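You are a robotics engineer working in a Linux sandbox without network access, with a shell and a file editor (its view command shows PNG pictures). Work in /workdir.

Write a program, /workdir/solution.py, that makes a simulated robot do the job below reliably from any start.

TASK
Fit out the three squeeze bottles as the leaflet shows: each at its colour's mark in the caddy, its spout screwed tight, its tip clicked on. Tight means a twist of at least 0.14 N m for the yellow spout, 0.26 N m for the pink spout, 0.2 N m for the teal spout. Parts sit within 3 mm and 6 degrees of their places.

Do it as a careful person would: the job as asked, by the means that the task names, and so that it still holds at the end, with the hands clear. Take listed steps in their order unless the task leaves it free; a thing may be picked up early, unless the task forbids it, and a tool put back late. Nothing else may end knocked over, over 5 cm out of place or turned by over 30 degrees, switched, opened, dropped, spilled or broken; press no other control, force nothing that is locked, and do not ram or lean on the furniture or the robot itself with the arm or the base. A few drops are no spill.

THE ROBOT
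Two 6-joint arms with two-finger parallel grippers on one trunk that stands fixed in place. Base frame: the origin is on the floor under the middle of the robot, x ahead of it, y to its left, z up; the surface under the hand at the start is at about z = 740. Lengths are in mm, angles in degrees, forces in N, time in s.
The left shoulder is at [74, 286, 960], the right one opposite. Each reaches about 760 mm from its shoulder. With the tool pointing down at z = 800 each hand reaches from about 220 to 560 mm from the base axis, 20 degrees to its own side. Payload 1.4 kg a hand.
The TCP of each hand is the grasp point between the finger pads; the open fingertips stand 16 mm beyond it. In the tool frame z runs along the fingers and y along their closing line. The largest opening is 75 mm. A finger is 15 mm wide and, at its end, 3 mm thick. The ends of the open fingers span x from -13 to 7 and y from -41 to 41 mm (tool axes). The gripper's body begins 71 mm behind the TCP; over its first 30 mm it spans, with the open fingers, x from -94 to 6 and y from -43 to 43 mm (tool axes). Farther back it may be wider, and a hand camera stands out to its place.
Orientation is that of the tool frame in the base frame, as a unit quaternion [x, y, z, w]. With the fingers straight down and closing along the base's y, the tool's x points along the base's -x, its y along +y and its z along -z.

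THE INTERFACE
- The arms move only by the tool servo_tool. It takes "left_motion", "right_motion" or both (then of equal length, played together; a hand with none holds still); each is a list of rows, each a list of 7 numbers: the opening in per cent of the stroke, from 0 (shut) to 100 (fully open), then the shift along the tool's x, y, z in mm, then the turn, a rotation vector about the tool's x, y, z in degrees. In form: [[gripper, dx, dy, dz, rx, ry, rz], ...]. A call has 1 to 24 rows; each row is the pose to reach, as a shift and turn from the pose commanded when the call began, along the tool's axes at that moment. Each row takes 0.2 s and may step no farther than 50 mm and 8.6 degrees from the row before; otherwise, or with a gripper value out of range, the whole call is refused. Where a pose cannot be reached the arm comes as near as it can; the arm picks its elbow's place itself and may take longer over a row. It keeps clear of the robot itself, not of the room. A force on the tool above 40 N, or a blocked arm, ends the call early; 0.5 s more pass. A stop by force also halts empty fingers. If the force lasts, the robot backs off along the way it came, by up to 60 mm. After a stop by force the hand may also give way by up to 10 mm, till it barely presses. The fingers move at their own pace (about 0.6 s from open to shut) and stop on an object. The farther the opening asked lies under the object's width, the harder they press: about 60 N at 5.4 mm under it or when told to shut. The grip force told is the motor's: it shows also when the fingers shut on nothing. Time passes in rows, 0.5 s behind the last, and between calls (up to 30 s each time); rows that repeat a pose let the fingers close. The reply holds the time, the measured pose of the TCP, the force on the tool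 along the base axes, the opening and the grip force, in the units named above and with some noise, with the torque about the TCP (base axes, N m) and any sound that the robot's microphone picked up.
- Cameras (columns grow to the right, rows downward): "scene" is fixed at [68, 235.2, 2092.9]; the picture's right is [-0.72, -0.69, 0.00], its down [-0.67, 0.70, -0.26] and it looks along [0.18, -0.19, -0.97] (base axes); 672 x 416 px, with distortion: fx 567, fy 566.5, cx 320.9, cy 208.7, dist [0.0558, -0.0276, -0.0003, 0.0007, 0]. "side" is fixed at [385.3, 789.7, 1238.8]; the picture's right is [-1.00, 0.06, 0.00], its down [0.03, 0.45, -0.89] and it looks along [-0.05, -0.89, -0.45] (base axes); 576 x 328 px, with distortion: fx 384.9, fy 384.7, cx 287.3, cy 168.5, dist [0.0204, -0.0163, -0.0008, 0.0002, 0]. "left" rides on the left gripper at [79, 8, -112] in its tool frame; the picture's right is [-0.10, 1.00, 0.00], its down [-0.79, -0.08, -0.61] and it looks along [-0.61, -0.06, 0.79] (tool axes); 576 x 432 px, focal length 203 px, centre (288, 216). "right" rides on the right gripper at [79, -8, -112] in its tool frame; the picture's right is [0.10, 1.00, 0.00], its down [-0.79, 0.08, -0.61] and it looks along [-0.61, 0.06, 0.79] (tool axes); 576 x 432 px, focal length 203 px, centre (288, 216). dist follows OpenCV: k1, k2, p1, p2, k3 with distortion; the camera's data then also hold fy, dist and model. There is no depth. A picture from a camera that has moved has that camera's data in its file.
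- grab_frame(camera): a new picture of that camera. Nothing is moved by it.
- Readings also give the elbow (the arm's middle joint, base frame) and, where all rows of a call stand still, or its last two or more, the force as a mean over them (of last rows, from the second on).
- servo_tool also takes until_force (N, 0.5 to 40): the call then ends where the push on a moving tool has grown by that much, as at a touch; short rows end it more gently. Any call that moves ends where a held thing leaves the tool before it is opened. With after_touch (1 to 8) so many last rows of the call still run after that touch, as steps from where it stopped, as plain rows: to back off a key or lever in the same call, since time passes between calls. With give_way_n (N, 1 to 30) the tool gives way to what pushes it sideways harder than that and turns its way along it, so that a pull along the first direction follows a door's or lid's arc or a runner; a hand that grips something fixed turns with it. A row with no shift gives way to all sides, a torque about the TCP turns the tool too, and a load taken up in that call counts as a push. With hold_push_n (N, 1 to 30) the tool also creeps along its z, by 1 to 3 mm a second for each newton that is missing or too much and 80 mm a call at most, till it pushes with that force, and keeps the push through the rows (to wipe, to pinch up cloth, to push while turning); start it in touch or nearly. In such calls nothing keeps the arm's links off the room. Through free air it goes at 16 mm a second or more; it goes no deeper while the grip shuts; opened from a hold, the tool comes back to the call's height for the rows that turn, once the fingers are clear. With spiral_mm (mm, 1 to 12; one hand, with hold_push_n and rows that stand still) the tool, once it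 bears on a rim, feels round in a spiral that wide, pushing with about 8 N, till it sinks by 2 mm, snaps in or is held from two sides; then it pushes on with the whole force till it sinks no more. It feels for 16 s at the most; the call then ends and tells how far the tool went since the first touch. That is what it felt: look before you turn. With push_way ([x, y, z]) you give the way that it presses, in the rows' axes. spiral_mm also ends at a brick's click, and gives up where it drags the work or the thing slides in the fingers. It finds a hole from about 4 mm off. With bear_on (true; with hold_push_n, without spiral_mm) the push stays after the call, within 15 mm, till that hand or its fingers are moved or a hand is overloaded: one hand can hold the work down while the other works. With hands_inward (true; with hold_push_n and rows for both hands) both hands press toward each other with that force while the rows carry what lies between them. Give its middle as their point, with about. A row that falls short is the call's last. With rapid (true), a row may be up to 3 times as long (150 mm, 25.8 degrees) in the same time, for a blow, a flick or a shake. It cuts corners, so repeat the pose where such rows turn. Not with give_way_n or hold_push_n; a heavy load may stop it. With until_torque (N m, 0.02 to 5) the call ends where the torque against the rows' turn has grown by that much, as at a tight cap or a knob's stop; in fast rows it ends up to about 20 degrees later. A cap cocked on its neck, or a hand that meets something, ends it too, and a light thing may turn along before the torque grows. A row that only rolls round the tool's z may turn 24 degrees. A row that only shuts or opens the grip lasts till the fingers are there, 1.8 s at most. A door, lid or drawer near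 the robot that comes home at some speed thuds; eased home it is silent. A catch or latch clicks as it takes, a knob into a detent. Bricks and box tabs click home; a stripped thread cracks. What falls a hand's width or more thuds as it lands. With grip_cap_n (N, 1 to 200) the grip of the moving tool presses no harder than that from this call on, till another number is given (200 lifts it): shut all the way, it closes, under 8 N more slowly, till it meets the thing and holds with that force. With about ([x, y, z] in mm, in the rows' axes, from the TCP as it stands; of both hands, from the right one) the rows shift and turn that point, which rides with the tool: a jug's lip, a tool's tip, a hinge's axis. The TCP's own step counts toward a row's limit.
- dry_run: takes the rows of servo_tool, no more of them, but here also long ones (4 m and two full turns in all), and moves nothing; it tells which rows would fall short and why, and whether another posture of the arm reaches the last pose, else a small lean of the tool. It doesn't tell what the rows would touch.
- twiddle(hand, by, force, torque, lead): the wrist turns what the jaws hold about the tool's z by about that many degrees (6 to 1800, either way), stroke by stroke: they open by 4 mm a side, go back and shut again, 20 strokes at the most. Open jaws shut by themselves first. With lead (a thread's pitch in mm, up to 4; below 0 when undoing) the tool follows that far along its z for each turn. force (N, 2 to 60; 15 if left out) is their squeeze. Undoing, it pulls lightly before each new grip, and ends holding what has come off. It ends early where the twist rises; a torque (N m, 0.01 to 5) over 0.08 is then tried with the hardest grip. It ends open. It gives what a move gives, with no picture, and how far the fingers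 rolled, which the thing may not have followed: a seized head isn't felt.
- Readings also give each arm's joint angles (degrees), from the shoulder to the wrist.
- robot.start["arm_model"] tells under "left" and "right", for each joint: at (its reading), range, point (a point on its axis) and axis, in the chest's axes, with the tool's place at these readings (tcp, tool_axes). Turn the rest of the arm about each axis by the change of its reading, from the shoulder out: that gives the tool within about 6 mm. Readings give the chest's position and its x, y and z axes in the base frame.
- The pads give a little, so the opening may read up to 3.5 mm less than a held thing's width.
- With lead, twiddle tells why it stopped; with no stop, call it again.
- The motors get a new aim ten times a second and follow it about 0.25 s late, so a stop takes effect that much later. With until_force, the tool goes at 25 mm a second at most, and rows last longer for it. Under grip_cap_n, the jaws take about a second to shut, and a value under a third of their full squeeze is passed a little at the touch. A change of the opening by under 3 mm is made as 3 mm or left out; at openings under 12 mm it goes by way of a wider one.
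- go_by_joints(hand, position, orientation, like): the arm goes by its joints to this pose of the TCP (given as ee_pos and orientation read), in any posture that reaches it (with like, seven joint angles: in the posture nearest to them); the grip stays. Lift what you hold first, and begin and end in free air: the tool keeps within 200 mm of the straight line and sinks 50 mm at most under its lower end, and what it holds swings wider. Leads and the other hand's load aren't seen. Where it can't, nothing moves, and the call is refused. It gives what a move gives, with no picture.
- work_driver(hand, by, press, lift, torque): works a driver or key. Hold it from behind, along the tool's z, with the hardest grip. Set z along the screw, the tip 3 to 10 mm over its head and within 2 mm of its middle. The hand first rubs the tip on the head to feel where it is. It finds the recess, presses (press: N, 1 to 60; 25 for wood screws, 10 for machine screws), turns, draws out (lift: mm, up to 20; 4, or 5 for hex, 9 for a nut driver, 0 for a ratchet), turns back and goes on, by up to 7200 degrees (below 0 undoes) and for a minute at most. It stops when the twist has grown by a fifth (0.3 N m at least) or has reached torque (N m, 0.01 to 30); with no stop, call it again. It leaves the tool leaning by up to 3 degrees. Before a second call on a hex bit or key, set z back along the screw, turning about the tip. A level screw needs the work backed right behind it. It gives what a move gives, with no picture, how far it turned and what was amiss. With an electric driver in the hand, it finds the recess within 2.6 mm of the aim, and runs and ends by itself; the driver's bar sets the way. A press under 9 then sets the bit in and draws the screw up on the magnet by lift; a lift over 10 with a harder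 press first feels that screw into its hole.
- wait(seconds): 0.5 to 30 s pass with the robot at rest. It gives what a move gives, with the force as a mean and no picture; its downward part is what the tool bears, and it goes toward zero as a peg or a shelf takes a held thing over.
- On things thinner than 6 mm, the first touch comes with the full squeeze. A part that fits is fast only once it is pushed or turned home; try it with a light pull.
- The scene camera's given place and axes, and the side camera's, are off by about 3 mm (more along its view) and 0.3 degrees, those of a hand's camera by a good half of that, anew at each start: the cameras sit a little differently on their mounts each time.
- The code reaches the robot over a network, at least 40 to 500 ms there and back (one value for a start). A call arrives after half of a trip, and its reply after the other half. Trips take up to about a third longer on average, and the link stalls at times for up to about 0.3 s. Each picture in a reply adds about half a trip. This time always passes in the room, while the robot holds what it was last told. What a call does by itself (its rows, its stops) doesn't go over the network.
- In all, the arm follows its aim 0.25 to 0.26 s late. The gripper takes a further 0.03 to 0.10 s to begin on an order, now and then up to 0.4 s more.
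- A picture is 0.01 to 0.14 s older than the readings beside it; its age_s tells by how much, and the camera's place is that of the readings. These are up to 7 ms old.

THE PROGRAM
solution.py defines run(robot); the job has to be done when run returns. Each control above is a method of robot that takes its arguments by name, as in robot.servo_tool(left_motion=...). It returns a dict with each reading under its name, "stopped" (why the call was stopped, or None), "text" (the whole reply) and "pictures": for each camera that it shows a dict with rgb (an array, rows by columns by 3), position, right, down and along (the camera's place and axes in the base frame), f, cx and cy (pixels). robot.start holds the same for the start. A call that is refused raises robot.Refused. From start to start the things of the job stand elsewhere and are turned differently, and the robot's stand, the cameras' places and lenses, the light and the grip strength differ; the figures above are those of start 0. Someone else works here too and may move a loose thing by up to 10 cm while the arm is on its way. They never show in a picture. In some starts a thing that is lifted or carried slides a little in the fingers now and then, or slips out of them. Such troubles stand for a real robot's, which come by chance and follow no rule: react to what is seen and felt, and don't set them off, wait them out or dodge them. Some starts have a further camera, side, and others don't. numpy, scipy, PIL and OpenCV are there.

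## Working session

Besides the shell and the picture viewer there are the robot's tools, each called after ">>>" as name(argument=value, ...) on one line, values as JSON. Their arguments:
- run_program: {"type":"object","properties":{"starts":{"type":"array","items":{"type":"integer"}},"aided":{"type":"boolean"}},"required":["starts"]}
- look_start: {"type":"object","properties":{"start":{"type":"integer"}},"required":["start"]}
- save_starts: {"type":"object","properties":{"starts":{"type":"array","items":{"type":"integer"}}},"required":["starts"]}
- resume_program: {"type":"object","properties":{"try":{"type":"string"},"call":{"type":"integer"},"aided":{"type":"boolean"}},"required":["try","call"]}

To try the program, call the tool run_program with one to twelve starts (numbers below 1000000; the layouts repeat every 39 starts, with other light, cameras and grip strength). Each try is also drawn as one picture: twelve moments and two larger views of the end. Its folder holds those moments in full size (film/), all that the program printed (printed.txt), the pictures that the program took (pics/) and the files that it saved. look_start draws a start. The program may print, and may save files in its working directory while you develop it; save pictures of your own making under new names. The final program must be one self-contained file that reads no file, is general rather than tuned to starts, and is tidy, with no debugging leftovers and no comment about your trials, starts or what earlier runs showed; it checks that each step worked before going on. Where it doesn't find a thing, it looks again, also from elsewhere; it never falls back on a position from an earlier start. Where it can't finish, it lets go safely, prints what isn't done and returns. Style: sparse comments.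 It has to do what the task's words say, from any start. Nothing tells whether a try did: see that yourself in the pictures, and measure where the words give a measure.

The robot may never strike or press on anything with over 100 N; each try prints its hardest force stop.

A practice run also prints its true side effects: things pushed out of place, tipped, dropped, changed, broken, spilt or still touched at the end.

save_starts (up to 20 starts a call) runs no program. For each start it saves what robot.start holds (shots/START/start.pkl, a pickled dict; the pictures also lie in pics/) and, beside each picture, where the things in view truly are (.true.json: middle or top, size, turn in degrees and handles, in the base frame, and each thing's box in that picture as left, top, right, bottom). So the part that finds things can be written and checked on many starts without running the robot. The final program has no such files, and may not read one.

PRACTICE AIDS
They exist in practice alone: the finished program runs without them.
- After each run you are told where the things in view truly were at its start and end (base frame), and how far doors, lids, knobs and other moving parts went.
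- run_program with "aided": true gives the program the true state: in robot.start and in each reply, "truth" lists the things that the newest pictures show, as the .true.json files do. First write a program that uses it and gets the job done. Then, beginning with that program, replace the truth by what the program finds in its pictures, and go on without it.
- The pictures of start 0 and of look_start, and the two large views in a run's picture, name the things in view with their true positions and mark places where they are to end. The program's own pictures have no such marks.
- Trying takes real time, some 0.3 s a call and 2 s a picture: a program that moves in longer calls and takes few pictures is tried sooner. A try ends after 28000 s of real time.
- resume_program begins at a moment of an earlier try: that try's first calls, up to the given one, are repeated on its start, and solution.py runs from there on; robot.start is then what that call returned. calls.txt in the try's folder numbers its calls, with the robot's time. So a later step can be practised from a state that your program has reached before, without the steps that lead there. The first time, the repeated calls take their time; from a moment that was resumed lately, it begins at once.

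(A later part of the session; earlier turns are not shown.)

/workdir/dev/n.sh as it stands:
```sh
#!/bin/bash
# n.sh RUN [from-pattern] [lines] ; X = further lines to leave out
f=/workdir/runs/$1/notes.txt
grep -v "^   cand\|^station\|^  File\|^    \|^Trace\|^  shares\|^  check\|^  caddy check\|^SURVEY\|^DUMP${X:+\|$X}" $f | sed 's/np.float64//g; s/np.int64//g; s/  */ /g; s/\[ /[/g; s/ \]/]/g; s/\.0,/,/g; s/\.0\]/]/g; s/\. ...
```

```bash
cd /workdir/dev && cat src/l_run.py src/k_fit.py
```

```text
# ---------------------------------------------------------------- the job

ROUNDS = 24


def carry_out(planner, move, onward):
    world, part = planner.world, planner.part
    part.moves += 1
    part.failed.append(move.grasp)
    describe(world, part, move, move.last)
    try:
        take(world, part, move.grasp, move.pick)
    except Shifted:
        note('SHIFTED', part)
        return
    planned, move = move, planner.amended(move, as_held(move.grasp.arm), onward)
    if not move:
        raise Trouble(f'the {part} has swung in the fingers')
    if move is not planned: describe(world, part, move._replace(pick=planned.pick), move.last)
    if move.last:
        put_on(world, move.grasp, move.place)
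        leave(world, move.grasp)
    else:
        set_down(world, move.grasp, move.place)
    part.failed.pop()


def teeters(world, part):
    """Tells whether a part lies on the board's very edge, where a jolt could send it rolling."""
    belly = part.point(part.shape.sections[0][-1, 0] / 2)
    beyond = (np.abs(local(world.places['board'], belly)) - BOARD_HALF)[:2].max()
    return abs(part.tilt - 90) < 15 and abs(beyond) < 3 and belly[2] - part.shape.radius > BOARD_TOP - 3


def clear_away(world, station):
    """Sets aside what teeters, and then what is in the way at a station."""
    world.reserved = station.reserved()
    for part in sorted(world.loose(), key=lambda part: not teeters(world, part)) * 2:
        if part.moves < 4 and station.covers(part) or part.moves < 2 and (teeters(world, part) or station.in_the_way(part)):
            if not part.ends_known:
                find_open_end(world, part)
            planner, onward = Planner(world, part), station.planner(part)
            move = planner.way_out(onward)
            if move:
                carry_out(planner, move, onward)


def make_room(world):
    """Chooses where the caddy is worked at, clears what is in the way there and brings the caddy."""
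    for _ in range(4):
        station = world.station = world.station or choose_station(world)
        clear_away(world, station)
        if station.reached:
            return
        world.station = None
        carry = not any(map(station.covers, world.loose())) and best_carry(world, station.C)
        if carry:
            move_caddy(world, *carry[1:])
            world.carried_to.append(station.C)
    raise Trouble('the caddy cannot be brought to where both hands can work')


def advance(world, waiting):
    """Makes one move with one of these parts."""
    for odd, part in itertools.product((False, True), sorted(waiting, key=lambda part: part.moves // 3)):
        if part.T is None or part.moves > 8:
            continue
        if not part.ends_known:
            find_open_end(world, part)
        planner = Planner(world, part)
        move = planner.next_move(odd)
        if move:
            return carry_out(planner, move, planner)
    raise Trouble(f'no way to take the {waiting[0]}')


def work(world):
    """Goes on with the job from where it stands, in the leaflet's order."""
    if not world.marks_read:
        raise Trouble('the marks on the caddy cannot be read')
    make_room(world)
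    for shape, finish in (BOTTLE, None), (SPOUT, tighten), (TIP, click_on):
        stage_mark(world, shape)
        parts = [part for part in world.parts.values() if part.shape is shape and not part.done]
        while waiting := [part for part in parts if part.on_caddy is None]:
            advance(world, waiting)
        for part in parts:
            if shape is SPOUT and part.turn < THREAD:
                spin_on(world, part)
            if finish and not part.snapped:
                finish(world, part)
            part.done = True


def put_away(world, arm):
    """Sets down what a hand holds, at rest if there is a way, else as it lies in the fingers."""
    part = arm.held
    if supported(world, part) and norm(part.point(0) - seat_of(world, part)[:3, 3]) < 12:
        if part.shape is BOTTLE or holds_fast(world, arm, part, 12):
            return leave(world, as_held(arm))
    arm.line(lifted(arm.tool(), 20), 6, partly=True)
    move = Planner(world, part).detour([Move(0.0, as_held(arm))], None)
    if move:
        return set_down(world, move.grasp, move.place)
    for lean, spot, heading in itertools.product((0, 20, -20), free_spots(world, part, [arm.hand], 8), range(-90, 91, 30)):
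        tool = grounded(world, arm, pose(attitude(heading, lean), np.r_[spot, TABLE]))
        if room_at(world, arm, (tool, lifted(tool, 25)), (part, 'floor'), arm.width + 8) > ROOM:
            go(world, arm, lifted(tool, 25))
            arm.line(tool, 5)
            arm.held = None
            part.forget()
            return arm.release(arm.width + 10, 50)
    raise Trouble(f'no place to set the {part} down')


def let_go(world):
    """Frees both hands, the upper one first."""
    for arm in sorted(world.arms.values(), key=lambda arm: -arm.tool()[2, 3]):
        if arm.held and arm.grip(0) > 4:
            put_away(world, arm)
        elif arm.held or arm.steadies:
            if arm.held:
                arm.held.forget()
            arm.held = None
            arm.release(arm.width + 12, 45)
        elif world.gap(arm, arm.joints) < 15:
            arm.line(backed(arm.tool(), 40), 7, partly=True)


def run(robot):
    world, troubles = World(robot), []
    for _ in range(ROUNDS):
        try:
            let_go(world)
            survey(world)
            if all(part.done for part in world.parts.values()):
                break
            work(world)
        except Trouble as trouble:
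            print('Trouble:', trouble)
            troubles.append(str(trouble))
            trouble_mark(world, trouble)
            if troubles[-5:] == [str(trouble)] * 5:
                break
    for step in (lambda: let_go(world)), *[arm.park for arm in world.arms.values()]:
        try:
            step()
        except Trouble as trouble:
            print('Trouble:', trouble)
    undone = [str(part) for part in world.parts.values() if not part.done]
    print('Not done: ' + ', '.join(undone) if undone else 'All three bottles are fitted out.')


# ---------------------------------------------------------------- fitting

THREAD, TWIST_MARGIN = 500, 0.21
PRESSING_GRIP, PRESSING_OPENING, PUSHES = (12, 0, 9), 24.0, (7, 13, 17, 21, 25, 29)
ASIDES = [(0, 0), (0, 0), (1.3, 0), (-1.3, 0), (0, 1.2), (0, -1.2), (2.6, 0), (-2.6, 0)]


def fit_upright(shot, part, start):
    """Fits a part that stands upright at a known height."""
    return fit_part(part, start, [shot], lambda T: np.r_[(T[:3, 3] - start[:3, 3]) / [2, 2, 0.1], T[:2, 2] / 0.004], (5, 3, 2, 1.5), 0.1)


def measure_fitted(world, shot, colour):
    """Measures where a bottle and its spout stand; what is on them goes along, and if they are far off, the caddy too."""
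    stack = [part for part in (world.parts[colour, shape] for shape in HANDLING) if part.on_caddy is not None]
    for i, part in enumerate(stack[:2]):
        if showing(shot, part, part.T)[0] < 0.25:
            continue
        T, share = fit_upright(shot, part, part.T)
        if share < 0.25:
            T, share = max((T, share), fit_upright(shot, part, nearby(shot, part, (3, 7, 12))), key=lambda fit: fit[1])
        shift = (T[:3, 3] - part.T[:3, 3]) * [1, 1, 0]
        note('fitted', part, share, confirmed([shot], part, T), shift)
        if share > 0.2 and norm((T[:3, 3] - seat_of(world, part)[:3, 3])[:2]) < 4:
            for each in stack[i:]:
                world.fix(each, shifted(each.T, shift))
        elif share > 0.4:
            world.shift_caddy(shift)
            note('caddy shifted', shift)
        world.note_solids(shot)


def lookouts(world, holder, tool):
    """Two postures of the free arm from which its camera sees the held part and the one under it from different sides."""
    arm, part, found = world.other(holder), holder.held, []
    bodies = [holder.body(), holder.body(holder.solve(tool))]
    ways = sorted((far / 200 + abs(slope - 18) / 60 + abs(skew) / 150 + dip / 200, far, slope, skew, dip)
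                  for far, slope, skew, dip in itertools.product((160, 200, 250, 320), (8, 18, 30, 42), (0, 20, -20, 38, -38), (0, 18)))
    for heading in range(0, 360, 15):
        for cost, far, slope, skew, dip in ways:
            R = attitude(heading + skew, 52 - slope + dip)
            T = pose(R, part.point(0) - far * direction(90 + slope, heading) - R @ arm.camera[:3, 3])
            a = arm.solve(T)
            if leeway(a) > 4 and all(world.gap(arm, a, opening=75, beside=body) > 22 for body in bodies):
                shot = world.foresee(arm, T)
                seen = min(in_view(shot, each, *outline(shot, each.shape, each.T)[:2]).mean() for each in (part, world.under(part)))
                if seen > 0.15:
                    found.append((cost + 0.5 / seen, heading, a))
                    break
    pairs = [(p[0] + q[0] + 2 / (abs(np.sin(rad(p[1] - q[1]))) + 0.01) + norm(p[2] - q[2]) / 4, p, q)
             for p, q in itertools.combinations(found, 2)]
    for cost, p, q in sorted(pairs, key=lambda pair: pair[0])[:6]:
        if arm.route(arm.joints, p[2], 7) and arm.route(p[2], q[2], 7):
            note('lookouts', cost, p[:2], q[:2], [f[1] for f in found], desc(arm.tool(p[2])), desc(arm.tool(q[2])))
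            return [p[2], q[2]]
    note('few lookouts', len(found))
    return list(itertools.islice((a for _, _, a in sorted(found, key=lambda f: f[0])[:4] if arm.route(arm.joints, a, 7)), 1))


def measure_over(world, holder, postures):
    """Measures the held part against the one under it, in pictures of both hands."""
    part, arm = holder.held, world.other(holder)
    under, shots = world.under(part), [world.look(holder)]
    measure_held(world, shots[0])
    if part.shape is BOTTLE:
        return
    for a in sorted(postures, key=lambda a: norm(a - arm.joints)):
        arm.opening = 75.0
        if np.abs(a - arm.joints).max() < rad(5) or arm.travel(a):
            shots.append(world.look(arm))
    for shot in shots:
        sight = unit(under.middle - shot.eye)
        T, share = fit_part(under, under.T, [shot], lambda T: np.r_[(T[:3, 3] - under.T[:3, 3]) @ np.c_[np.eye(3) / 3, sight / 0.3],
                                                                    T[:2, 2] / 0.004], (6, 4, 2, 1.5), 0.05)
        note('  under', share, T[:3, 3] - under.T[:3, 3])
        shot.T = shifted(shot.T, under.T[:3, 3] - T[:3, 3])
        world.note_solids(shot)

    def fitted(start):
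        return fit_part(part, start, shots, lambda T: np.r_[(T[:3, 3] - start[:3, 3]) / 3, (T[:3, 2] - start[:3, 2]) / 0.06],
                        (6, 4, 2.5, 1.5, 1.5), [1.0] + [0.05] * len(shots[1:]) if shots[1:] else 0.05)

    T, share = fitted(part.T)
    old = part.T
    if share < 0.4 and shots[1:]:
        depths = [shifted(part.T, mm * unit(part.middle - shots[0].eye)) for mm in range(-21, 22, 3)]
        other = fitted(max(depths, key=lambda T: sum(overlap(shot, part, T) for shot in shots[1:])))
        note('  depth', share, other[1], other[0][:3, 3] - T[:3, 3])
        if other[1] > share + 0.05:
            T, share = other
    note('  over', share, T[:3, 3] - old[:3, 3], angle(T[:3, 2], old[:3, 2]), 'tilt', angle(T[:3, 2], UP), T[:3, 3] - under.T[:3, 3], truth(part), truth(under), 'call', len(REC[0].log))
    if share > 0.2:
        holder.grasp, part.T = inv(holder.tool()) @ T, T
    world.last_shots = [s.T for s in shots]


def at_rim(arm, tool, seat, slant, out, depth):
    """The tool's pose with the held part slanted toward the arm's side, so far out and with its low edge so deep."""
    side = unit(cross(UP, seat[:3, 3] - arm_base(arm.hand))) * np.sign(slant)
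    height = HANDLING[arm.held.shape].entry + SPOUT_BORE * np.sin(rad(abs(slant))) - depth
    return tool_for(arm, pose(rot(cross(UP, side) * rad(abs(slant))), seat[:3, 3] + side * out + UP * height), tool)


def best_slant(world, arm, tool):
    """A spout has little play on its neck: it is hooked over it at a slant, where the arm can do that."""
    part, seat = arm.held, seat_of(world, arm.held)
    for size in (16, 11) if part.shape is SPOUT else ():
        rooms = {slant: min(room_at(world, arm, [at_rim(arm, tool, seat, slant, out, depth) for out, depth in ((3, -9), (-4, 6))],
                                    (part, world.under(part)), arm.width, 3.0), 12)
                        + leeway(arm.solve(at_rim(arm, tool, seat, slant, 0, 0))) / 10 for slant in (size, -size)}
        if max(rooms.values()) > 3:
            return max(rooms, key=rooms.get)
    return 0


def nudge(arm, joint, way, mm):
    """Moves the held part's foot so far along a way by one joint alone, which friction cannot lead astray."""
    step = np.eye(6)[joint] * mm / (arm.levers(arm.joints, arm.grasp[:3, 3])[:3, joint] @ way)
    arm.follow([arm.joints + step * share for share in np.linspace(0, 1, int(abs(mm) / 2.5) + 2)[1:]], rest=2, learn=False)


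def line_up(world, arm, tool, postures, slant, aside):
    """Brings the held part over the rim, so that the shoulder alone lowers it to where it goes in; gives that pose."""
    part = arm.held
    for _ in range(4):
        measure_over(world, arm, postures)
        foot, seat = arm.grasp[:3, 3], shifted(seat_of(world, part), [*aside, 0])
        goal = at_rim(arm, tool, seat, slant, 3, 2 if slant else 0)
        swing = unit(arm.levers(arm.joints, foot)[:3, 1])
        over = shifted(goal, swing * 7 / swing[2])
        off, askew = norm(apply(over, foot) - part.point(0)), angle(over[:3, :3] @ arm.grasp[:3, 2], part.axis)
        if askew > 2.5 or off > 6:
            arm.line(over, 5, partly=True)
        miss = arm.settle(over, 0.8 if slant else 0.4, foot, swing, 0.15)
        note('  off', off, askew, miss)
        if off < (9 if slant else 4) and askew < 6 and miss < (1.3 if slant else 0.8):
            break
    return goal


def holds_fast(world, arm, part, rise):
    """Lifts a gripped part off its place; if the one under it comes along, lowers both again and tells so."""
    start = arm.tool()
    arm.line(lifted(start, rise), 4, partly=True)
    if part.shape is BOTTLE:
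        return False
    under = world.under(part)
    raised = shifted(under.T, arm.tool()[:3, 3] - start[:3, 3])
    shots = [world.locate(world.snap(each)) for each in world.arms.values()]
    gains = [overlap(shot, under, raised) - overlap(shot, under, under.T) for shot in shots if showing(shot, under, under.T)[0] > 0.1]
    note('pulled', np.array(gains) * 10, truth(under), truth(part))
    if sum(gains) < 0.05:
        return False
    arm.line(start, 4, partly=True)
    return True


def dip_onto(world, arm, tool, postures, slant, aside):
    """One try at putting the held part on; tells whether it went down."""
    part, entry = arm.held, HANDLING[arm.held.shape].entry
    goal = line_up(world, arm, tool, postures, slant, aside)
    seat = shifted(seat_of(world, part), [*aside, 0])
    above = lambda: part.T[2, 3] - seat[2, 3]
    astray = lambda: norm((part.T[:3, 3] - seat[:3, 3])[:2])
    rim = (goal @ arm.grasp)[2, 3] - seat[2, 3]
    if slant:
        for _ in range(3):
            if above() > rim:
                nudge(arm, 1, -UP, above() - rim + 1)
        note('  hooked', above() - rim, (part.T[:3, 3] - seat[:3, 3])[:2], truth(part), truth(world.under(part)))
        nudge(arm, 0, -unit(part.axis * [1, 1, 0]), 7)
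        note('  swept', above() - rim, (part.T[:3, 3] - seat[:3, 3])[:2], truth(part), truth(world.under(part)))
        nudge(arm, 1, -UP, 3)
        arm.line(at_rim(arm, tool, seat, np.sign(slant) * 0.1, -1.5, entry + 1), 2, partly=True)
    elif part.shape is BOTTLE:
        nudge(arm, 1, -UP, above() - rim + 3)
        for height in 17, 0.5:
            if astray() < 4.5:
                arm.line(lifted(arm.tool(), height - above()), 4, partly=True)
    else:
        nudge(arm, 1, -UP, above() + 1)
    if 1.5 < above() < entry - 1 and astray() < 6:
        arm.bear(2, 3, 0)
    note('  dipped', above(), (part.T[:3, 3] - seat[:3, 3])[:2])
    world.loosen('caddy', 1.5, 1)
    if postures:
        measure_over(world, arm, [world.other(arm).joints])
        seat = seat_of(world, part)
    note('put', part, 'slant', slant, 'left', above(), (part.T[:3, 3] - seat[:3, 3])[:2], truth(part), truth(world.under(part)))
    return above() < min(0.67 * entry, 14) and astray() < 5 or holds_fast(world, arm, part, max(entry + 7 - above(), 9))


def put_on(world, grasp, tool):
    """Puts the held part in its place, and tries again where it comes to rest on the rim."""
    arm, part = grasp.arm, grasp.arm.held
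    go(world, arm, lifted(tool, HANDLING[part.shape].entry + 12))
    slant = best_slant(world, arm, tool)
    if slant:
        arm.line(at_rim(arm, tool, seat_of(world, part), slant, 3, -9), 5, partly=True)
    postures = [] if part.shape is BOTTLE else lookouts(world, arm, tool)
    if not any(dip_onto(world, arm, tool, postures, slant, aside) for aside in ASIDES):
        raise Trouble(f'the {part} does not go on')


def leave(world, grasp):
    """Lets go of a part that is in its place."""
    arm, part = grasp.arm, grasp.arm.held
    arm.held, part.done = None, part.shape is BOTTLE
    world.fix(part, seat_of(world, part))
    arm.release(grasp.width + 9, HANDLING[part.shape].approach)
    shot = world.look(arm)
    measure_fitted(world, shot, part.colour)
    note('left', part, confirmed([shot], part, part.T), truth(part))


def turned(arm, T, part, degrees, step=7.0):
    """Joint angles for turning the tool from T clockwise about a part's axis."""
    S = pose(np.eye(3), part.T[:3, 3] - T[:3, 1] * local(T, part.T[:3, 3])[1])
    path = [arm.solve(S @ pose(rz(-rad(d)), [0, 0, 0]) @ inv(S) @ T) for d in np.linspace(0, degrees, int(abs(degrees) / step) + 2)]
    return list(itertools.takewhile(lambda a: leeway(a) > 0, path))


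def reach_for(world, grasp, part, heading, opening, approach):
    """Brings the open fingers around a part that is in the caddy."""
    def sight(shot):
        if shot:
            measure_fitted(world, shot, part.colour)
        return grasp.tool(plumb(part), heading)

    grasp.arm.opening = opening
    return close_in(world, grasp.arm, sight, grasp.point, approach)


def grip_fitted(grasp, part, force):
    width = grasp.arm.grip(0, grip_cap_n=force)
    grasp.arm.steadies = part
    if not grasp.width - 5 < width < grasp.width + 3:
        raise Trouble(f'the grip missed the {part}')


def turn_back(stroke, spout, heading):
    """Opens the fingers and turns them from a heading back to the stroke's start."""
    arm = stroke.grasp.arm
    arm.grip(TURNING_OPENING)
    tools = [stroke.grasp.tool(plumb(spout), h) for h in np.linspace(heading, stroke.start, int((stroke.start - heading) / 8) + 2)]
    arm.follow([a for a in map(arm.solve, tools[1:]) if leeway(a) > 0])
    return arm.settle(tools[-1], 1.5, stroke.grasp.point, tries=2)


def spin_on(world, spout):
    """Turns a spout down its thread; pressed into its hole, the bottle stays put till the spout seats."""
    stroke = min(filter(None, (best_stroke(world, arm, spout) for arm in world.arms.values())), key=lambda s: s.cost, default=None)
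    if not stroke:
        raise Trouble(f'no hand can turn the {spout}')
    arm, bottle = stroke.grasp.arm, world.under(spout)
    note('stroke', arm.hand, stroke.grasp.lean, stroke.start, stroke.span)
    reach_for(world, stroke.grasp, spout, stroke.start, TURNING_OPENING, HANDLING[SPOUT].approach)
    while True:
        grip_fitted(stroke.grasp, spout, 45)
        path = turned(arm, arm.tool(), spout, stroke.span)
        arm.follow(path[:1] * 2 + path, rest=2, learn=False, press=np.minimum(np.arange(1, len(path) + 3) * 4, 10))
        arm.bear(5, 0)
        spout.turn += stroke.span
        world.fix(spout, lifted(bottle.T, max(HANDLING[SPOUT].seat - spout.turn / 120, HANDLING[SPOUT].home)))
        note('spun', spout.turn, arm.width, apply(arm.tool(), stroke.grasp.point) - spout.point(stroke.grasp.height))
        if spout.turn >= THREAD:
            break
        turn_back(stroke, spout, stroke.start - stroke.span)
    arm.release(TURNING_OPENING, HANDLING[SPOUT].approach)
    world.loosen('caddy', 3, 2)
    measure_fitted(world, world.look(arm), spout.colour)
    note('spun on', truth(spout), truth(bottle))


def twist_felt(world):
    """The twist about the upright that both hands feel."""
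    return min(abs(arm.reading('ft_torque')[2]) for arm in world.arms.values())


def tighten(world, spout):
    """One hand holds the bottle while the other turns the spout, till both feel well over its twist."""
    slack, pairing = 0.0, best_pairing(world, spout.colour)
    if not pairing:
        slack, pairing = 2.5, best_pairing(world, spout.colour, 2.5)
    if not pairing:
        raise Trouble(f'the hands cannot both get at the {spout}')
    bottle, stroke, goal = world.under(spout), pairing.stroke, TWIST[spout.colour] + TWIST_MARGIN
    holder, arm = pairing.grasp.arm, stroke.grasp.arm
    note('PAIR', spout.colour, slack, pairing.cost, holder.hand, pairing.heading, pairing.grasp.lean, stroke.grasp.lean, stroke.start, stroke.span)
    reach_for(world, pairing.grasp, bottle, pairing.heading, HOLD_OPENING - 2 * slack, HOLD_APPROACH)
    grip_fitted(pairing.grasp, bottle, 35)
    reach_for(world, stroke.grasp, spout, stroke.start, TURNING_OPENING - 2 * slack, HANDLING[SPOUT].approach)
    for _ in range(int(THREAD / stroke.span) + 3):
        grip_fitted(stroke.grasp, spout, 60)
        path, twist = turned(arm, arm.tool(), spout, stroke.span, 3.0), 0.0
        while path and twist < goal:
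            count = int((goal - twist) / 0.07) + 1
            arm.follow(path[:count], rest=2, learn=False)
            path, twist = path[count:], twist_felt(world)
            note('  twist', twist, arm.reading('ft_torque')[2], holder.reading('ft_torque')[2], len(path))
        arm.bear(0)
        if twist >= goal:
            break
        turn_back(stroke, spout, stroke.start - stroke.span)
    arm.release(TURNING_OPENING - 2 * slack, HANDLING[SPOUT].approach)
    arm.park()
    holder.release(HOLD_OPENING - 2 * slack, HOLD_APPROACH)
    world.loosen('caddy', 3, 2)
    shot = world.look(holder)
    measure_fitted(world, shot, spout.colour)
    T, share = fit_part(spout, spout.T, [shot], lambda T: np.r_[(T[:3, 3] - spout.T[:3, 3]) / [0.5, 0.5, 6], T[:2, 2] / 0.02],
                        (8, 5, 3, 2, 1.5), 0.05)
    note('tightened', twist, share, T[2, 3] - spout.T[2, 3], truth(spout), truth(bottle))
    if twist < goal or share > 0.3 and T[2, 3] - spout.T[2, 3] > 3:
        spout.turn = 0.0
        raise Trouble(f'the {spout} does not come tight')


def best_press(world, tip):
    """The grasp and tool's pose by which a tip is best pushed home, or None."""
    options = []
    for arm, lean in itertools.product(world.arms.values(), (0, 10, 20, 30, 40)):
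        grasp = Grasp(arm, TIP, lean, PRESSING_GRIP)
        found = best_tool(world, grasp, tip, plumb(tip), range(0, 360, 10), 5, -6.0, 5.0)
        if found:
            options.append((found[0] + lean / 30, grasp, bearing(found[1][:3, 1]) - 90))
    return min(options, key=lambda o: o[0], default=None)


def click_on(world, tip):
    """Grips a tip from above and pushes harder and harder till it snaps in; one that will not is taken off again."""
    press = best_press(world, tip)
    if not press:
        raise Trouble(f'no hand can push the {tip} home')
    _, grasp, heading = press
    arm = grasp.arm
    reach_for(world, grasp, tip, heading, PRESSING_OPENING, HANDLING[TIP].approach)
    grip_fitted(grasp, tip, 60)
    note('PRESS', arm.hand, grasp.lean, heading, truth(tip), truth(world.under(tip)))
    for push in PUSHES:
        arm.bear(push - 3, push)
        if tip.snapped:
            break
    arm.bear(push / 2, 0)
    note('pressed', push, tip.snapped, truth(tip), truth(world.under(tip)))
    hold = inv(arm.tool()) @ tip.T
    if not (tip.snapped or holds_fast(world, arm, tip, 13)):
        tip.forget()
        arm.held, arm.grasp, arm.steadies, tip.T = tip, hold, None, arm.tool() @ hold
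        raise Trouble(f'the {tip} does not click on')
    arm.release(PRESSING_OPENING, HANDLING[TIP].approach)
    world.fix(tip, home_of(world, tip))
```

```bash
cd /workdir/dev && cat src/d_arm.py src/j_handle.py
```

```text
# ---------------------------------------------------------------- moving an arm

FRICTION = rad([0.35, 1.2, 0.9, 0.7, 0.55, 0.55])
STICK_SLIP = rad([0.12, 0.5, 0.35, 0.15, 0.13, 0.13])
BACKLASH = rad(0.13)
STIFFNESS = np.array([80.0, 80, 80, 10, 10, 10]) * 1000
# Spread of an arm's errors: joint offsets, base shift and tilt, tool shift and turn, and the joints' passing play.
ARM_SPREAD = np.r_[rad([2.0] * 6), [6.0] * 3, rad([0.3] * 2), [1.5] * 3, rad([0.6] * 3), rad([0.16] * 6)]
LEVER_LENGTHS = np.array([500.0, 550, 400, 240, 180, 120])
PAD_MIDDLE = np.array([0.0, 0.0, 9.0])
RANDOM = np.random.default_rng(0)
Body = collections.namedtuple('Body', 'centres radii tool tool_read width')


class Trouble(Exception):
    """A step went wrong; the scene has to be looked at again."""


class Shifted(Trouble):
    """A part lies a little otherwise than planned for."""


def between(A, B, step, turn=7.0):
    """Poses on the straight way from A to B."""
    shift, spin = B[:3, 3] - A[:3, 3], rotvec(B[:3, :3] @ A[:3, :3].T)
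    n = int(max(norm(shift) / step, np.degrees(norm(spin)) / turn)) + 1
    return [pose(rot(spin * s) @ A[:3, :3], A[:3, 3] + shift * s) for s in np.arange(1, n + 1) / n]


def search_way(from_start, from_goal, free):
    """Grows ways from both ends at random till two of them can be joined."""
    ends = np.array([from_start[0][0], from_goal[0][0]])
    for ways, others in [(from_start, from_goal), (from_goal, from_start)] * 600:
        if RANDOM.random() < 0.5:
            way = ways[RANDOM.integers(len(ways))]
            a = way[-1] + RANDOM.normal([0, -0.05, 0, 0, 0, 0], RANDOM.uniform(0.03, 0.2))
        else:
            aim = RANDOM.uniform(ends.min(0) - rad([35, 50, 40, 40, 40, 30]), ends.max(0) + rad([35, 0, 20, 40, 40, 30]))
            way = min(ways, key=lambda way: norm(way[-1] - aim))
            a = way[-1] + (aim - way[-1]) * min(1, 0.5 / norm(aim - way[-1]))
        if leeway(a) > 1 and free(way[-1], a):
            ways.append(way + [a])
            other = min(others, key=lambda way: norm(way[-1] - a))
            if free(a, other[-1]):
                return (ways[-1] + other[::-1])[::1 if ways is from_start else -1][1:]
    return None


class Arm:
    def __init__(self, world, hand, error):
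        self.world, self.hand, self.error = world, hand, error
        self.aim = self.read()
        self.opening = 75.0
        self.held = self.grasp = self.steadies = None
        self.lag = {1: FRICTION.copy(), -1: -FRICTION}
        self.last_way = np.zeros(6)
        self.seen_at = self.joints
        self.camera = self.given_camera = self.blank = None

    def reading(self, name):
        return np.array(self.world.reply[f'{self.hand}_{name}'], float)

    def read(self):
        return pose(Rotation.from_quat(self.reading('orientation')).as_matrix(), self.reading('ee_pos'))

    @property
    def joints(self):
        a = ik(self.hand, self.read())
        if a is None:
            q, s = self.reading('joint angles'), SIDE[self.hand]
            a = rad([-s * q[0], q[1], q[3] - 90, q[4] - 90, s * (q[5] - 90), s * q[6]])
        return a - BACKLASH * self.last_way

    @property
    def width(self):
        return float(self.reading('gripper_width'))

    @property
    def engaged(self):
        return self.held or self.steadies

    def tool(self, a=None, error=None):
        """The tool's true pose."""
        e = self.error if error is None else error
        T = fk(self.hand, (self.joints if a is None else a) + e[:6] + e[17:])
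        return moved(T, np.r_[e[6:11], 0], arm_base(self.hand)) @ pose(rot(e[14:17]), e[11:14])

    def solve(self, T):
        """The joint angles that bring the tool truly to T, or None."""
        e, base = self.error, arm_base(self.hand)
        a = ik(self.hand, inv(moved(np.eye(4), np.r_[e[6:11], 0], base)) @ T @ inv(pose(rot(e[14:17]), e[11:14])))
        return None if a is None else a - e[:6] - e[17:]

    def body(self, a=None, width=None):
        """What the other arm has to keep clear of."""
        a = self.joints if a is None else a
        return Body(*arm_balls(self.hand, a), self.tool(a), fk(self.hand, a), width or self.width)

    def levers(self, a, point):
        """How a point of the tool shifts and turns with each joint."""
        a = a + self.error[:6]
        return jacobian(self.hand, a, apply(fk(self.hand, a), point))

    def send(self, aims, **options):
        """Plays poses as rows; tells whether all of them ran."""
        if self.aim is None:
            self.regain()
        dense = []
        for T in aims:
            dense += between(dense[-1] if dense else self.aim, T, 48, 8.4)
        while dense:
            part, dense = dense[:24], dense[24:]
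            steps = [inv(self.aim) @ T for T in part]
            rows = [[self.opening / 0.75, *D[:3, 3].tolist(), *np.degrees(rotvec(D[:3, :3])).tolist()] for D in steps]
            reply = self.world.call('servo_tool', **{self.hand + '_motion': rows}, **options)
            self.aim = part[-1]
            if reply['stopped'] or any('out of reach' in key for key in reply):
                note('STOPPED', reply['stopped'], [v for key, v in reply.items() if 'out of reach' in key])
                self.aim = None
                return False
        return True

    def regain(self):
        """After a stop the commanded pose is unknown: gives it anew."""
        T = self.read()
        self.world.call('go_by_joints', hand=self.hand, position=T[:3, 3].tolist(),
                        orientation=Rotation.from_matrix(T[:3, :3]).as_quat().tolist())
        self.aim = T

    def follow(self, path, rest=3, learn=True, press=0.0):
        """Moves through joint angles, each joint led by as much as its friction holds it back.

        The soft joints are led on farther so as to press down by so many newtons (one value, or one a row)."""
        if self.aim is None:
            self.regain()
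        start = self.joints
        turned, way, aims = start.copy(), np.zeros(6), []
        idle = start + BACKLASH * self.last_way + (self.lag[1] + self.lag[-1]) / 2
        for a, force in zip(path, np.broadcast_to(press, len(path))):
            moving = np.abs(a - turned) > rad(0.12)
            way[moving], turned[moving] = np.sign(a - turned)[moving], a[moving]
            led = np.where(way == 0, idle, turned + np.where(way > 0, self.lag[1], self.lag[-1]) + BACKLASH * way)
            if force:
                led = led - force * self.levers(a, PAD_MIDDLE)[2] / STIFFNESS
            aims.append(fk(self.hand, np.clip(led, LOW, HIGH)))
        if not self.send(aims + aims[-1:] * rest):
            raise Trouble(f'the {self.hand} arm was stopped')
        stirred = np.abs(self.joints - start) > rad(0.1)
        self.last_way = np.where(stirred & (way != 0), way, self.last_way)
        if learn and rest > 1 and not (self.held and self.held.shape is Caddy):
            short = turned - self.joints
            for s in (1, -1):
                change = np.where(stirred, 0.35 * short, s * rad(0.15)) * (way == s)
                self.lag[s] = s * np.clip(s * (self.lag[s] + change), 0.1 * FRICTION, 2.5 * FRICTION)

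    def straight(self, A, B, step):
        """Joint angles on the straight way from A to B, as far as the arm reaches."""
        return list(itertools.takewhile(lambda a: leeway(a) > -1, map(self.solve, between(A, B, step))))

    def line(self, T, step, partly=False):
        path = self.straight(self.tool(), T, step)
        if not partly and leeway(self.solve(T)) <= -1:
            raise Trouble('a straight move is out of reach')
        if path:
            self.follow(path)

    def bear(self, *forces):
        """Stays where it is and presses down by these forces in turn."""
        self.follow([self.joints] * len(forces), rest=2, learn=False, press=forces)

    def route(self, start, goal, room):
        """Joint angles by which the arm, with what it holds, gets from start to goal clear of everything."""
        other = self.world.other(self)
        given = dict(but=(self.held, other.held), opening=max(self.width, 0 if self.held else self.opening),
                     beside=other.body(), load=self.held and apply(self.grasp, self.held.shape.cloud))
        ends = [(a, self.world.gaps(self, a, **given) - 1) for a in (start, goal)]
        ends = [(a, np.minimum(gaps, max(gaps.min(), 0) + room / 3)) for a, gaps in ends]

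        def free(a, b):
            sweep, share, spare = np.abs(b - a) @ LEVER_LENGTHS + 1, 0.0, 0.0
            while share < 1:
                share = min(share + max(spare, 24) / sweep, 1.0)
                q = a + (b - a) * share
                need = np.minimum(*[gaps + np.degrees(np.abs(q - end).max()) * room / 30 for end, gaps in ends])
                spare = (self.world.gaps(self, q, **given) - np.minimum(need, room)).min()
                if spare < 0:
                    return False
            return True

        def raised(a):
            T = self.tool(a)
            above = [self.solve(W) for W in (lifted(T, 40), backed(T, 50), lifted(T, 90), lifted(T, 150))]
            folded = [a + rad([0, -t, t / 2, t / 2, 0, 0]) for t in (12, 25, 45)] + [a - rad([0, t, 0, 0, 0, 0]) for t in (12, 25)]
            return [a] + [q for q in above + folded if leeway(q) > 1 and free(a, q)]

        if free(start, goal):
            return [goal]
        near_start, near_goal = raised(start), raised(goal)
        for a, b in sorted(itertools.product(near_start, near_goal), key=lambda p: norm(p[0] - start) + norm(p[1] - goal)):
            if free(a, b):
                return [a, b, goal]
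        return search_way([[start, a] for a in near_start], [[goal, b] for b in near_goal], free) if room < 10 else None

    def travel(self, goal):
        """Goes to these joint angles if there is a free way; tells whether there was."""
        stops = self.route(self.joints, goal, 18)
        if not stops and self.world.other(self).park(insist=False):
            stops = self.route(self.joints, goal, 18)
        stops = stops or self.route(self.joints, goal, 7)
        if not stops: note('NO WAY', np.degrees(self.joints), np.degrees(goal))
        if stops:
            self.pass_through(stops, 3)
        return bool(stops)

    def pass_through(self, stops, rest):
        path = [self.joints]
        for b in stops:
            a = path[-1]
            ends = np.array([fk(self.hand, q)[:3, 3] for q in np.linspace(a, b, 6)])
            n = max(norm(np.diff(ends, axis=0), axis=1).sum() / (22 if self.held else 30), np.degrees(norm(b - a)) / 6)
            if n > 0.01:
                s = np.linspace(0, 1, int(n) + 3)[1:]
                path += [a + (b - a) * share for share in (s + s * s * (3 - 2 * s)) / 2]
        self.follow(path[1:] or path, rest)

    def park(self, insist=True):
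        """Folds a free arm out of the way, after the other one if need be; tells whether it moved."""
        goal = rad([40 * SIDE[self.hand], 0, 0, -10, 0, 0])
        if self.engaged or np.abs(self.joints - goal).max() < rad(5):
            return False
        stops = self.route(self.joints, goal, 18)
        if not stops and insist and self.world.other(self).park(insist=False):
            return self.park(insist=False)
        stops = stops or self.route(self.joints, goal, 7)
        if stops:
            self.pass_through(stops, 1)
        return bool(stops)

    def settle(self, T, within, point=PAD_MIDDLE, way=UP, along=1.0, tries=5):
        """Works a point of the tool toward its place at the pose T; gives the miss that is left.

        A miss along the given way counts only by the share along, and a turn about the upright hardly at all."""
        W = np.diag([1.0, 1, 1, 20, 20, 8])
        W[:3, :3] -= (1 - along) * np.outer(way, way)
        for left in range(tries, -1, -1):
            now, a = self.tool(), self.joints
            miss = W @ np.r_[apply(T, point) - apply(now, point), rotvec(T[:3, :3] @ now[:3, :3].T)]
            if not left or max(norm(miss[:3]), norm(miss[3:]) - 0.2) < within:
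                break
            J, options = W @ self.levers(a, point), []
            for chosen in list(itertools.product((0, 1), repeat=6))[1:]:
                step = np.linalg.solve((J * chosen).T @ (J * chosen) + 20 * np.eye(6), (J * chosen).T @ miss)
                if (np.abs(step) > rad(0.12)).sum() == sum(chosen):
                    options.append((norm(J @ step - miss) ** 2 + norm(J * STICK_SLIP * chosen) ** 2, step))
            if not options:
                break
            step = min(options, key=lambda o: o[0])[1]
            self.follow([a + step * share for share in ((0.5, 1) if np.abs(step).max() > rad(0.8) else (1,))], rest=2)
        return norm(miss[:3])

    def grip(self, opening, **options):
        if self.aim is None:
            self.regain()
        self.opening = opening
        self.send([self.aim] * 2, **options)
        return self.width

    def release(self, opening, retreat):
        self.grip(min(opening, 75.0))
        self.steadies = None
        self.line(backed(self.tool(), retreat), 7, partly=True)


# ---------------------------------------------------------------- taking and setting down

def try_to_go(world, arm, T):
    """Brings a hand to a pose, if there is a way; the other one makes way if it must."""
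    a, other = arm.solve(T), world.other(arm)
    if leeway(a) < 0:
        return False
    if norm(other.tool()[:3, 3] - T[:3, 3]) < 330:
        other.park()
    return arm.travel(a)


def go(world, arm, T):
    if not try_to_go(world, arm, T):
        raise Trouble(f'no free way for the {arm.hand} arm')


def view(world, part, point, headings, leans):
    """A picture of a point on a part from close by, looking along the first heading that is free; or None."""
    options, tries = [], 3
    for (rank, heading), lean, arm in itertools.product(enumerate(headings), leans, world.arms.values()):
        T = pose(attitude(heading, lean), point) @ pose(np.eye(3), [14, 0, -25 - part.shape.span])
        a = arm.solve(T)
        if not arm.engaged and leeway(a) > 4:
            options.append((rank / len(headings) * 2.5 + leans.index(lean) / 2 + norm(a - arm.joints) / 3, arm, T))
    for _, arm, T in sorted(options, key=lambda o: o[0]):
        sight = world.distance(np.linspace(point, apply(T, arm.camera[:3, 3]), 60), (part,))
        if tries and world.gap(arm, arm.solve(T), opening=60) > 9 and sight.min() > 1.5 and sight[6:].min() > 5:
            arm.opening, tries = 60.0, tries - 1
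            if try_to_go(world, arm, T):
                return world.look(arm)
    return None


def measure_loose(world, shot, part, reaches=(7, 4, 2.5, 1.5, 1.5)):
    """Measures where a loose part lies, there or close by; forgets it if it is gone."""
    sight, middle = unit(part.middle - shot.eye), UP * part.shape.length / 2
    # A grazing view tells little of how far off a part lies.
    doubt = 0.1 * 50 ** np.interp(-sight[2], [0.25, 0.55], [0, 1])

    def fitted(start, reaches):
        resting = world.resting(part, start, 5, world.rest_tilt(part, start))
        T, share = fit_part(part, start, [shot], lambda T: np.r_[resting(T), (apply(T, middle) - apply(start, middle)) @ sight / doubt],
                            reaches, 0.1)
        return T, share, overlap(shot, part, T)

    if showing(shot, part, part.T)[0] < 0.25:
        return
    T, share, covered = fitted(part.T, reaches)
    note('loose', part, share, confirmed([shot], part, T), covered, T[:3, 3] - part.T[:3, 3], angle(T[:3, 2], part.axis))
    if share < 0.4:
        other = fitted(nearby(shot, part, (3, 7, 12, 18)), (4, 2.5, 1.5, 1.5))
        if other[2] > max(0.8, covered + 0.1):
            T, share, covered = other
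            note('  nearby', share, covered, T[:3, 3] - part.T[:3, 3])
    if not (share > 0.4 or share > 0.2 and confirmed([shot], part, T) > 0.35 or share + covered / 2 > (0.6 if on_end(T) else 0.42)):
        part.forget()
        raise Trouble(f'the {part} is not where it was')
    part.T = T


def squared(G, height):
    """A part's pose in the tool's axes, as the closed fingers force it: midway between them and along their faces."""
    axis = unit(G[:3, 2] * [1, 0, 1])
    return pose(rot(cross(G[:3, 2], axis)) @ G[:3, :3], apply(G, UP * height) * [1, 0, 1] - height * axis)


def measure_held(world, shot):
    """Measures how the part sits in the fingers, where it may have slid."""
    arm = shot.arm
    part, tool = arm.held, shot.T @ inv(arm.camera)
    grip = UP * HANDLING[part.shape].grips[0][0]
    before = squared(arm.grasp, grip[2])
    point = apply(before, grip)
    sight = unit((point - arm.camera[:3, 3]) * [1, 0, 1])
    play = 0.6 if part.shape is TIP else 1.2

    def fitted(mm, reaches):
        def prior(T):
            G = inv(tool) @ T
            shift, turn = apply(G, grip) - point, G[:3, 2] - before[:3, 2]
            return np.r_[shift / [mm, 0.6, mm], shift @ sight / (mm / 8), turn / rad([play * mm, 0.5, play * mm])]

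        T, share = fit_part(part, tool @ before, [shot], prior, reaches, 0.05)
        return overlap(shot, part, T) + share / 10 - mm / 150, T

    score, T = max(fitted(1.5, (3, 2, 1.5, 1.5)), fitted(4.0, (7, 4, 2.5, 1.5, 1.5)), key=lambda fit: fit[0])
    G = inv(tool) @ T
    note('held', part, score, score, apply(G, grip) - point, np.degrees(cross(before[:3, 2], G[:3, 2])))
    arm.grasp, part.T = G, arm.tool() @ G


def as_held(arm):
    """The grasp that a hand has in fact."""
    axis, height = arm.grasp[:3, 2], HANDLING[arm.held.shape].grips[0][0]
    x, _, z = apply(arm.grasp, UP * height)
    return Grasp(arm, arm.held.shape, -np.degrees(np.arctan2(axis[0], -axis[2])), (height, x, z))


def hollowness(shot, tip, end):
    """How much darker the middle of a tip's end is than the ring around it, as the logarithm of their ratio."""
    shifts = np.linspace(-1.2, 1.2, 5)
    face = grid(shifts, shifts, [end])[:, None] + np.vstack([circle(8) * 1.2, circle(24) * 4.3])
    light = np.log(shot.sample(shot.project(apply(tip.T, face))).sum(2) + 40)
    return (np.percentile(light[:, 8:], 30, axis=1) - light[:, :8].mean(1)).max()


def judge_ends(shot, tip):
    """Weighs whether the end that faces the camera is the open one, and turns the tip's frame round if need be."""
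    end, sign = (0, -1) if (shot.eye - tip.middle) @ tip.axis < 0 else (TIP.length, 1)
    if sign * unit(shot.eye - tip.point(end)) @ tip.axis > 0.3:
        hole = hollowness(shot, tip, end) - (0.3 if on_end(tip.T) else 0.25)
        tip.evidence -= sign * max(hole, hole / 2)
        note('end', tip, end, hole, tip.evidence, tip.tilt, snapshot(shot, tip.point(end)))
    if tip.evidence < 0:
        tip.T, tip.evidence = tip.T @ pose(ry(np.pi), UP * TIP.length), -tip.evidence


def find_open_end(world, tip):
    """Looks at a tip's ends from close by; the open one has a dark hole."""
    for way in sorted((tip.axis, -tip.axis), key=lambda way: way[0] - 3 * way[2]):
        if way[2] > -0.5 and tip.evidence < 0.12:
            headings = range(0, 360, 30) if on_end(tip.T) else bearing(-way) + np.array([0, 20, -20, 35, -35])
            shot = view(world, tip, tip.middle + way * TIP.length / 2, headings, (-10, 0, -20) if way[2] > 0.5 else (22, 10, 34))
            if shot:
                measure_loose(world, shot, tip)
                judge_ends(shot, tip)
    tip.ends_known = True


def close_in(world, arm, sight, point, approach):
    """Brings the open fingers onto a thing; sight takes a picture and gives the tool's pose for the grip."""
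    go(world, arm, backed(sight(None), approach))
    tool = sight(world.look(arm))
    if norm(cross(tool[:3, 3] - arm.tool()[:3, 3], tool[:3, 2])) > 4:
        arm.line(backed(tool, approach), 8)
        tool = sight(world.look(arm))
    arm.line(backed(tool, 14), 8)
    tool = sight(world.look(arm))
    arm.settle(backed(tool, 14), 1.5, point, tool[:3, 2], 0.3, tries=2)
    arm.line(tool, 5)
    return arm.settle(tool, 0.9, point, tries=4)


def take(world, part, grasp, tool):
    arm, how, on_part = grasp.arm, HANDLING[part.shape], inv(part.T) @ tool

    def room(clear, shift):
        return room_at(world, arm, [part.T @ shifted(on_part, shift * on_part[:3, 1])], (part,), grasp.width + 2 * clear, 0.5)

    if angle(-tool[:3, 2], UP) > 38:
        shot = view(world, part, part.middle, bearing(tool[:3, 2]) + np.array([0, 30, -30, 60, -60, 90, -90]), (0, 12, 22))
        if shot:
            measure_loose(world, shot, part)
    clear, shift = max(itertools.product((3, 5, 8, 11), (0, 1.5, -1.5, 3, -3)),
                       key=lambda o: min(room(*o), ROOM) + min(o[0] - abs(o[1]), 3) / 2 + o[0] / 50 - abs(o[1]) / 20)
    arm.opening, least = min(grasp.width + 2 * clear, 75), min(room(clear, shift) - 2, 0.5)

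    def sight(shot):
        if shot:
            measure_loose(world, shot, part)
            if room(clear, shift) < least:
                raise Shifted(f'the {part} lies otherwise than it seemed')
        T = part.T @ shifted(on_part, shift * on_part[:3, 1])
        if part.shape is not TIP or on_end(part.T):
            return T
        P = apply(T, hand_points(arm.hand, arm.opening))
        return lifted(T, -np.clip((P[:, 2] - world.floor(P)).min() + 0.3, 0, 3.5))

    miss = close_in(world, arm, sight, grasp.point, how.approach)
    before = inv(arm.tool()) @ part.T
    width = arm.grip(0, grip_cap_n=how.squeeze)
    note('gripped', part, miss, width, arm.reading('gripper_force'))
    if not grasp.width - 5 < width < grasp.width + 3:
        arm.release(grasp.width + 2 * clear, how.approach)
        part.forget()
        raise Trouble(f'the grip missed the {part}')
    arm.held, arm.grasp = part, squared(before, grasp.height)
    arm.line(lifted(arm.tool(), 25), 8, partly=True)
    shot = world.look(arm)
    measure_held(world, shot)
    if part.shape is TIP and abs(arm.grasp[0, 2]) > 0.7:
        judge_ends(shot, part)
        arm.grasp = inv(arm.tool()) @ part.T


def tool_for(arm, goal, near):
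    """The tool's pose, close to a planned one, that brings the held part's foot and axis to the goal."""
    T = near @ arm.grasp
    return pose(rot(cross(T[:3, 2], goal[:3, 2])) @ T[:3, :3], goal[:3, 3]) @ inv(arm.grasp)


def grounded(world, arm, tool):
    """A tool's pose, raised or lowered till the held thing or the hand just meets the ground."""
    P = apply(tool, np.vstack([apply(arm.grasp, arm.held.shape.cloud), hand_points(arm.hand, arm.width + 8)]))
    return lifted(tool, -(P[:, 2] - world.floor(P)).min())


def set_down(world, grasp, tool):
    arm, part = grasp.arm, grasp.arm.held
    planned = tool @ inv(grasp.on_part)
    go(world, arm, lifted(tool, 22))
    measure_held(world, world.look(arm))
    corrected = grounded(world, arm, tool_for(arm, planned, tool))
    tool = corrected if room_at(world, arm, [corrected], (part, 'floor'), arm.width + 8, 1.0) > 2 else grounded(world, arm, tool)
    arm.line(tool, 5)
    miss = arm.settle(tool, 1.0, grasp.point, tries=3)
    note('down', part, miss, apply(part.T, part.shape.cloud)[:, 2].min(), part.tilt)
    releases = HANDLING[part.shape].releases
    rest = min(releases, key=lambda rest: np.abs(np.subtract(releases[rest], part.tilt)).min())
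    arm.held, part.T = None, laid(world, part.shape, part.middle[:2], direction(rest, bearing(part.axis)))
    arm.release(grasp.width + 9, HANDLING[part.shape].approach)
    measure_loose(world, world.look(arm), part, (12, 8, 4, 2.5, 1.5))


def move_caddy(world, arm, G, end):
    arm.opening = CADDY_OPENING
    miss = close_in(world, arm, lambda shot: world.places['caddy'] @ G, CADDY_PAD, 35)
    width = arm.grip(0, grip_cap_n=50)
    note('caddy gripped', miss, width)
    if not 9 < width < 30:
        arm.release(CADDY_OPENING, 35)
        raise Trouble('the grip missed the caddy')
    arm.held, arm.grasp, world.places['caddy'] = Part('', Caddy), inv(G), None
    try:
        arm.line(lifted(arm.tool(), CADDY_LIFT), 6, partly=True)
        go(world, arm, lifted(end @ G, CADDY_LIFT))
        world.look(arm)
        arm.line(lifted(end @ G, 8), 6)
        arm.settle(lifted(end @ G, 8), 2.0, CADDY_PAD, tries=2)
    finally:
        lower_caddy(world, arm)
    shot = world.look(arm, reach=12)
    note('caddy moved', shot.found, world.places['caddy'][:3, 3] - end[:3, 3], bearing(world.places['caddy'][:3, 0]) - bearing(end[:3, 0]))


def lower_caddy(world, arm):
    try:
        if arm.width > 5:
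            arm.line(lifted(grounded(world, arm, arm.tool()), -2), 4, partly=True)
            arm.bear(2, 3, 0)
            note('caddy down', arm.held.T[:3, 3], arm.reading('wrist_force'))
    finally:
        T, arm.held = arm.held.T, None
        foot = world.floor(T[None, :3, 3])[0]
        world.set_place('caddy', pose(rz(rad(bearing(T[:3, 0]))), [*T[:2, 3], foot + CADDY_HALF[2]]), np.array([6, 6, 0, 0, 0, rad(5)]))
        arm.release(CADDY_OPENING, 40)
```

```bash
cd /workdir/dev && W=200 ./n.sh 032_start108 "MOVE tspout last" 75
```

```text
MOVE tspout last right 16 [0 0 11.5] [426 -270 769] l16 > [505 -37 875] l16 cost 2.48 call 358 true [427, -268, 770] y176 t0
loose tspout 0.24 0.54 0.59 [-0.7 -1.6 1] 0.09
 nearby 0.46 0.95 [-9.2 -1 0.9]
loose tspout 0.42 0.89 0.93 [0.2 -0 0.1] 0.00
loose tspout 0.38 0.77 0.88 [-0.1 0.1 -0.1] 0.02
gripped tspout 0.76 30.20 58.5
held tspout 0.87 0.87 [1.6 0.3 1.1] [0.1 -5.6 -0]
lookouts 7.80 ((2.581860465116279), 255) ((2.437826086956522), 315) [255, 270, 285, 300, 315, 330, 345] [576 74 933] l62 [431 37 952] l52
held tspout 1.00 1.00 [-0.6 0.2 -0.3] [-0 -1.6 0]
 under 0.41 [-0.3 0.1 -0.2]
 under 0.35 [-2.7 -1.6 -1.1]
 under 0.38 [-0.9 -0.4 1.4]
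 over 0.40 [4 0.7 0.4] 0.32 tilt 7.10 [1.9 5 123.8] true [510, -31, 901] y-155 t0 true [512, -34, 809] y-160 t0 call 377
 off 12.65 7.08 2.85
held tspout 0.91 0.91 [1.7 -0.3 1.1] [-0 0 0]
 under 0.47 [0.4 -0.5 0.1]
 under 0.36 [-1.1 -0.3 1.3]
 under 0.44 [-2.6 -1.1 -1.6]
 depth 0.31 0.38 [-1.3 -2 0.2]
 over 0.38 [-2.9 -1.2 2.3] 1.06 tilt 4.49 [-2 1.4 107] true [510, -33, 884] y-159 t2 true [512, -34, 809] y-161 t0 call 387
 off 5.92 4.47 2.28
held tspout 0.97 0.97 [0.1 -0.1 0.1] [-0.2 -1.3 0]
 under 0.46 [0.6 -0.1 0.3]
 under 0.47 [-2.8 -1.1 -1.9]
 under 0.39 [-0.9 -0.4 1.4]
 depth 0.37 0.37 [0 0 0]
 over 0.37 [-1.4 -1.4 1.5] 5.46 tilt 5.18 [-0.4 -1.1 108.6] true [512, -35, 884] y-155 t3 true [512, -34, 809] y-161 t0 call 397
 off 4.13 5.17 2.16
caddy followed [3.5 2 -0] 0.63
held tspout 0.96 0.96 [0.2 0.3 0.2] [0.3 -1.8 -0.1]
caddy followed [-2.9 0.6 0] 0.72
 under 0.30 [1.4 1.8 1.3]
 under 0.36 [-0.8 -0 0.6]
 under 0.49 [-2.5 -1.1 -1.6]
 over 0.43 [-1.1 -0.6 -0.7] 3.42 tilt 8.05 [-0.2 0.3 106.3] true [513, -37, 884] y-154 t4 true [513, -34, 809] y-160 t0 call 407
 off 5.88 8.03 0.87
 dipped 8.83 [0.8 0.9]
held tspout 0.95 0.95 [-1.6 0.3 -0.7] [0.2 -0.9 -0]
 under 0.33 [1.9 1.4 1.4]
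 under 0.41 [-1.7 -0.2 -1.7]
 over 0.46 [-0.6 -0.9 -0.4] 5.15 tilt 3.30 [0.3 -0.4 106.2] true [512, -34, 883] y-155 t2 true [514, -33, 810] y-161 t1 call 415
put tspout slant 0 left 9.74 [0.3 -0.4] true [512, -34, 883] y-155 t2 true [514, -33, 810] y-161 t1
pulled [-0 0.3] true [514, -33, 810] y-161 t1 true [512, -34, 883] y-155 t2
held tspout 0.94 0.94 [-0.2 0.5 -0.1] [0.4 -1 -0.1]
 under 0.46 [1.4 0.9 1]
 under 0.46 [-1.6 0.2 -2.1]
 under 0.34 [-0.8 -0.1 0.6]
 depth 0.35 0.35 [0 0 0]
 over 0.35 [-1.1 -0.7 1] 2.70 tilt 3.14 [-0.9 0.1 107.6] true [512, -33, 883] y-155 t2 true [514, -33, 810] y-162 t2 call 422
 off 4.91 3.14 0.86
held tspout 0.93 0.93 [-0.3 0.1 -0.1] [0.3 -7.7 -0.1]
 under 0.41 [1.5 -0.3 0.7]
 under 0.31 [-0.5 -0.2 0.9]
 under 0.44 [-2.7 -1.1 -1.7]
 over 0.41 [-0 1.3 0.4] 2.11 tilt 10.08 [3.8 2.1 114.3] true [513, -33, 889] y-155 t2 true [513, -34, 809] y-162 t0 call 432
 off 3.90 10.01 1.40
held tspout 0.95 0.95 [0.5 -0.1 0.4] [-0.2 -1.9 0]
 under 0.37 [1.1 -0.7 0.3]
 under 0.48 [-3 -1.2 -1.9]
 under 0.31 [-1.4 -0.2 1.3]
 depth 0.36 0.44 [1.1 -0.4 -0.6]
 over 0.44 [1 1.3 -3.8] 1.56 tilt 8.87 [3.1 -0.5 105] true [512, -37, 883] y-158 t3 true [512, -34, 809] y-162 t0 call 442
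 off 7.33 8.80 0.52
held tspout 0.98 0.98 [-0.8 0.2 -0.5] [-0.2 0.3 0]
 under 0.40 [0.5 -0.3 0.1]
 under 0.40 [-1.7 -0.1 1.3]
 under 0.47 [-3.3 -1.4 -2.1]
 depth 0.33 0.40 [-0.8 0.4 0]
 over 0.40 [-2.9 0.7 1.9] 5.33 tilt 5.07 [-2.3 0.6 117.7] true [509, -37, 894] y-156 t3 true [512, -34, 809] y-161 t0 call 452
 off 6.59 5.06 0.75
 dipped 1.07 [1.7 1.2]
held tspout 0.96 0.96 [0.3 -0 0.2] [0.3 -1.9 -0.1]
 under 0.46 [0.9 0.4 0.6]
 under 0.48 [-2.8 -0.8 -2.3]
 over 0.45 [2.9 -0.6 -0.4] 4.24 tilt 9.22 [5 1.4 98.1] true [513, -33, 875] y-157 t1 true [512, -35, 810] y-161 t1 call 460
put tspout slant 0 left 1.62 [5 1.4] true [513, -33, 875] y-157 t1 true [512, -35, 810] y-161 t1
```

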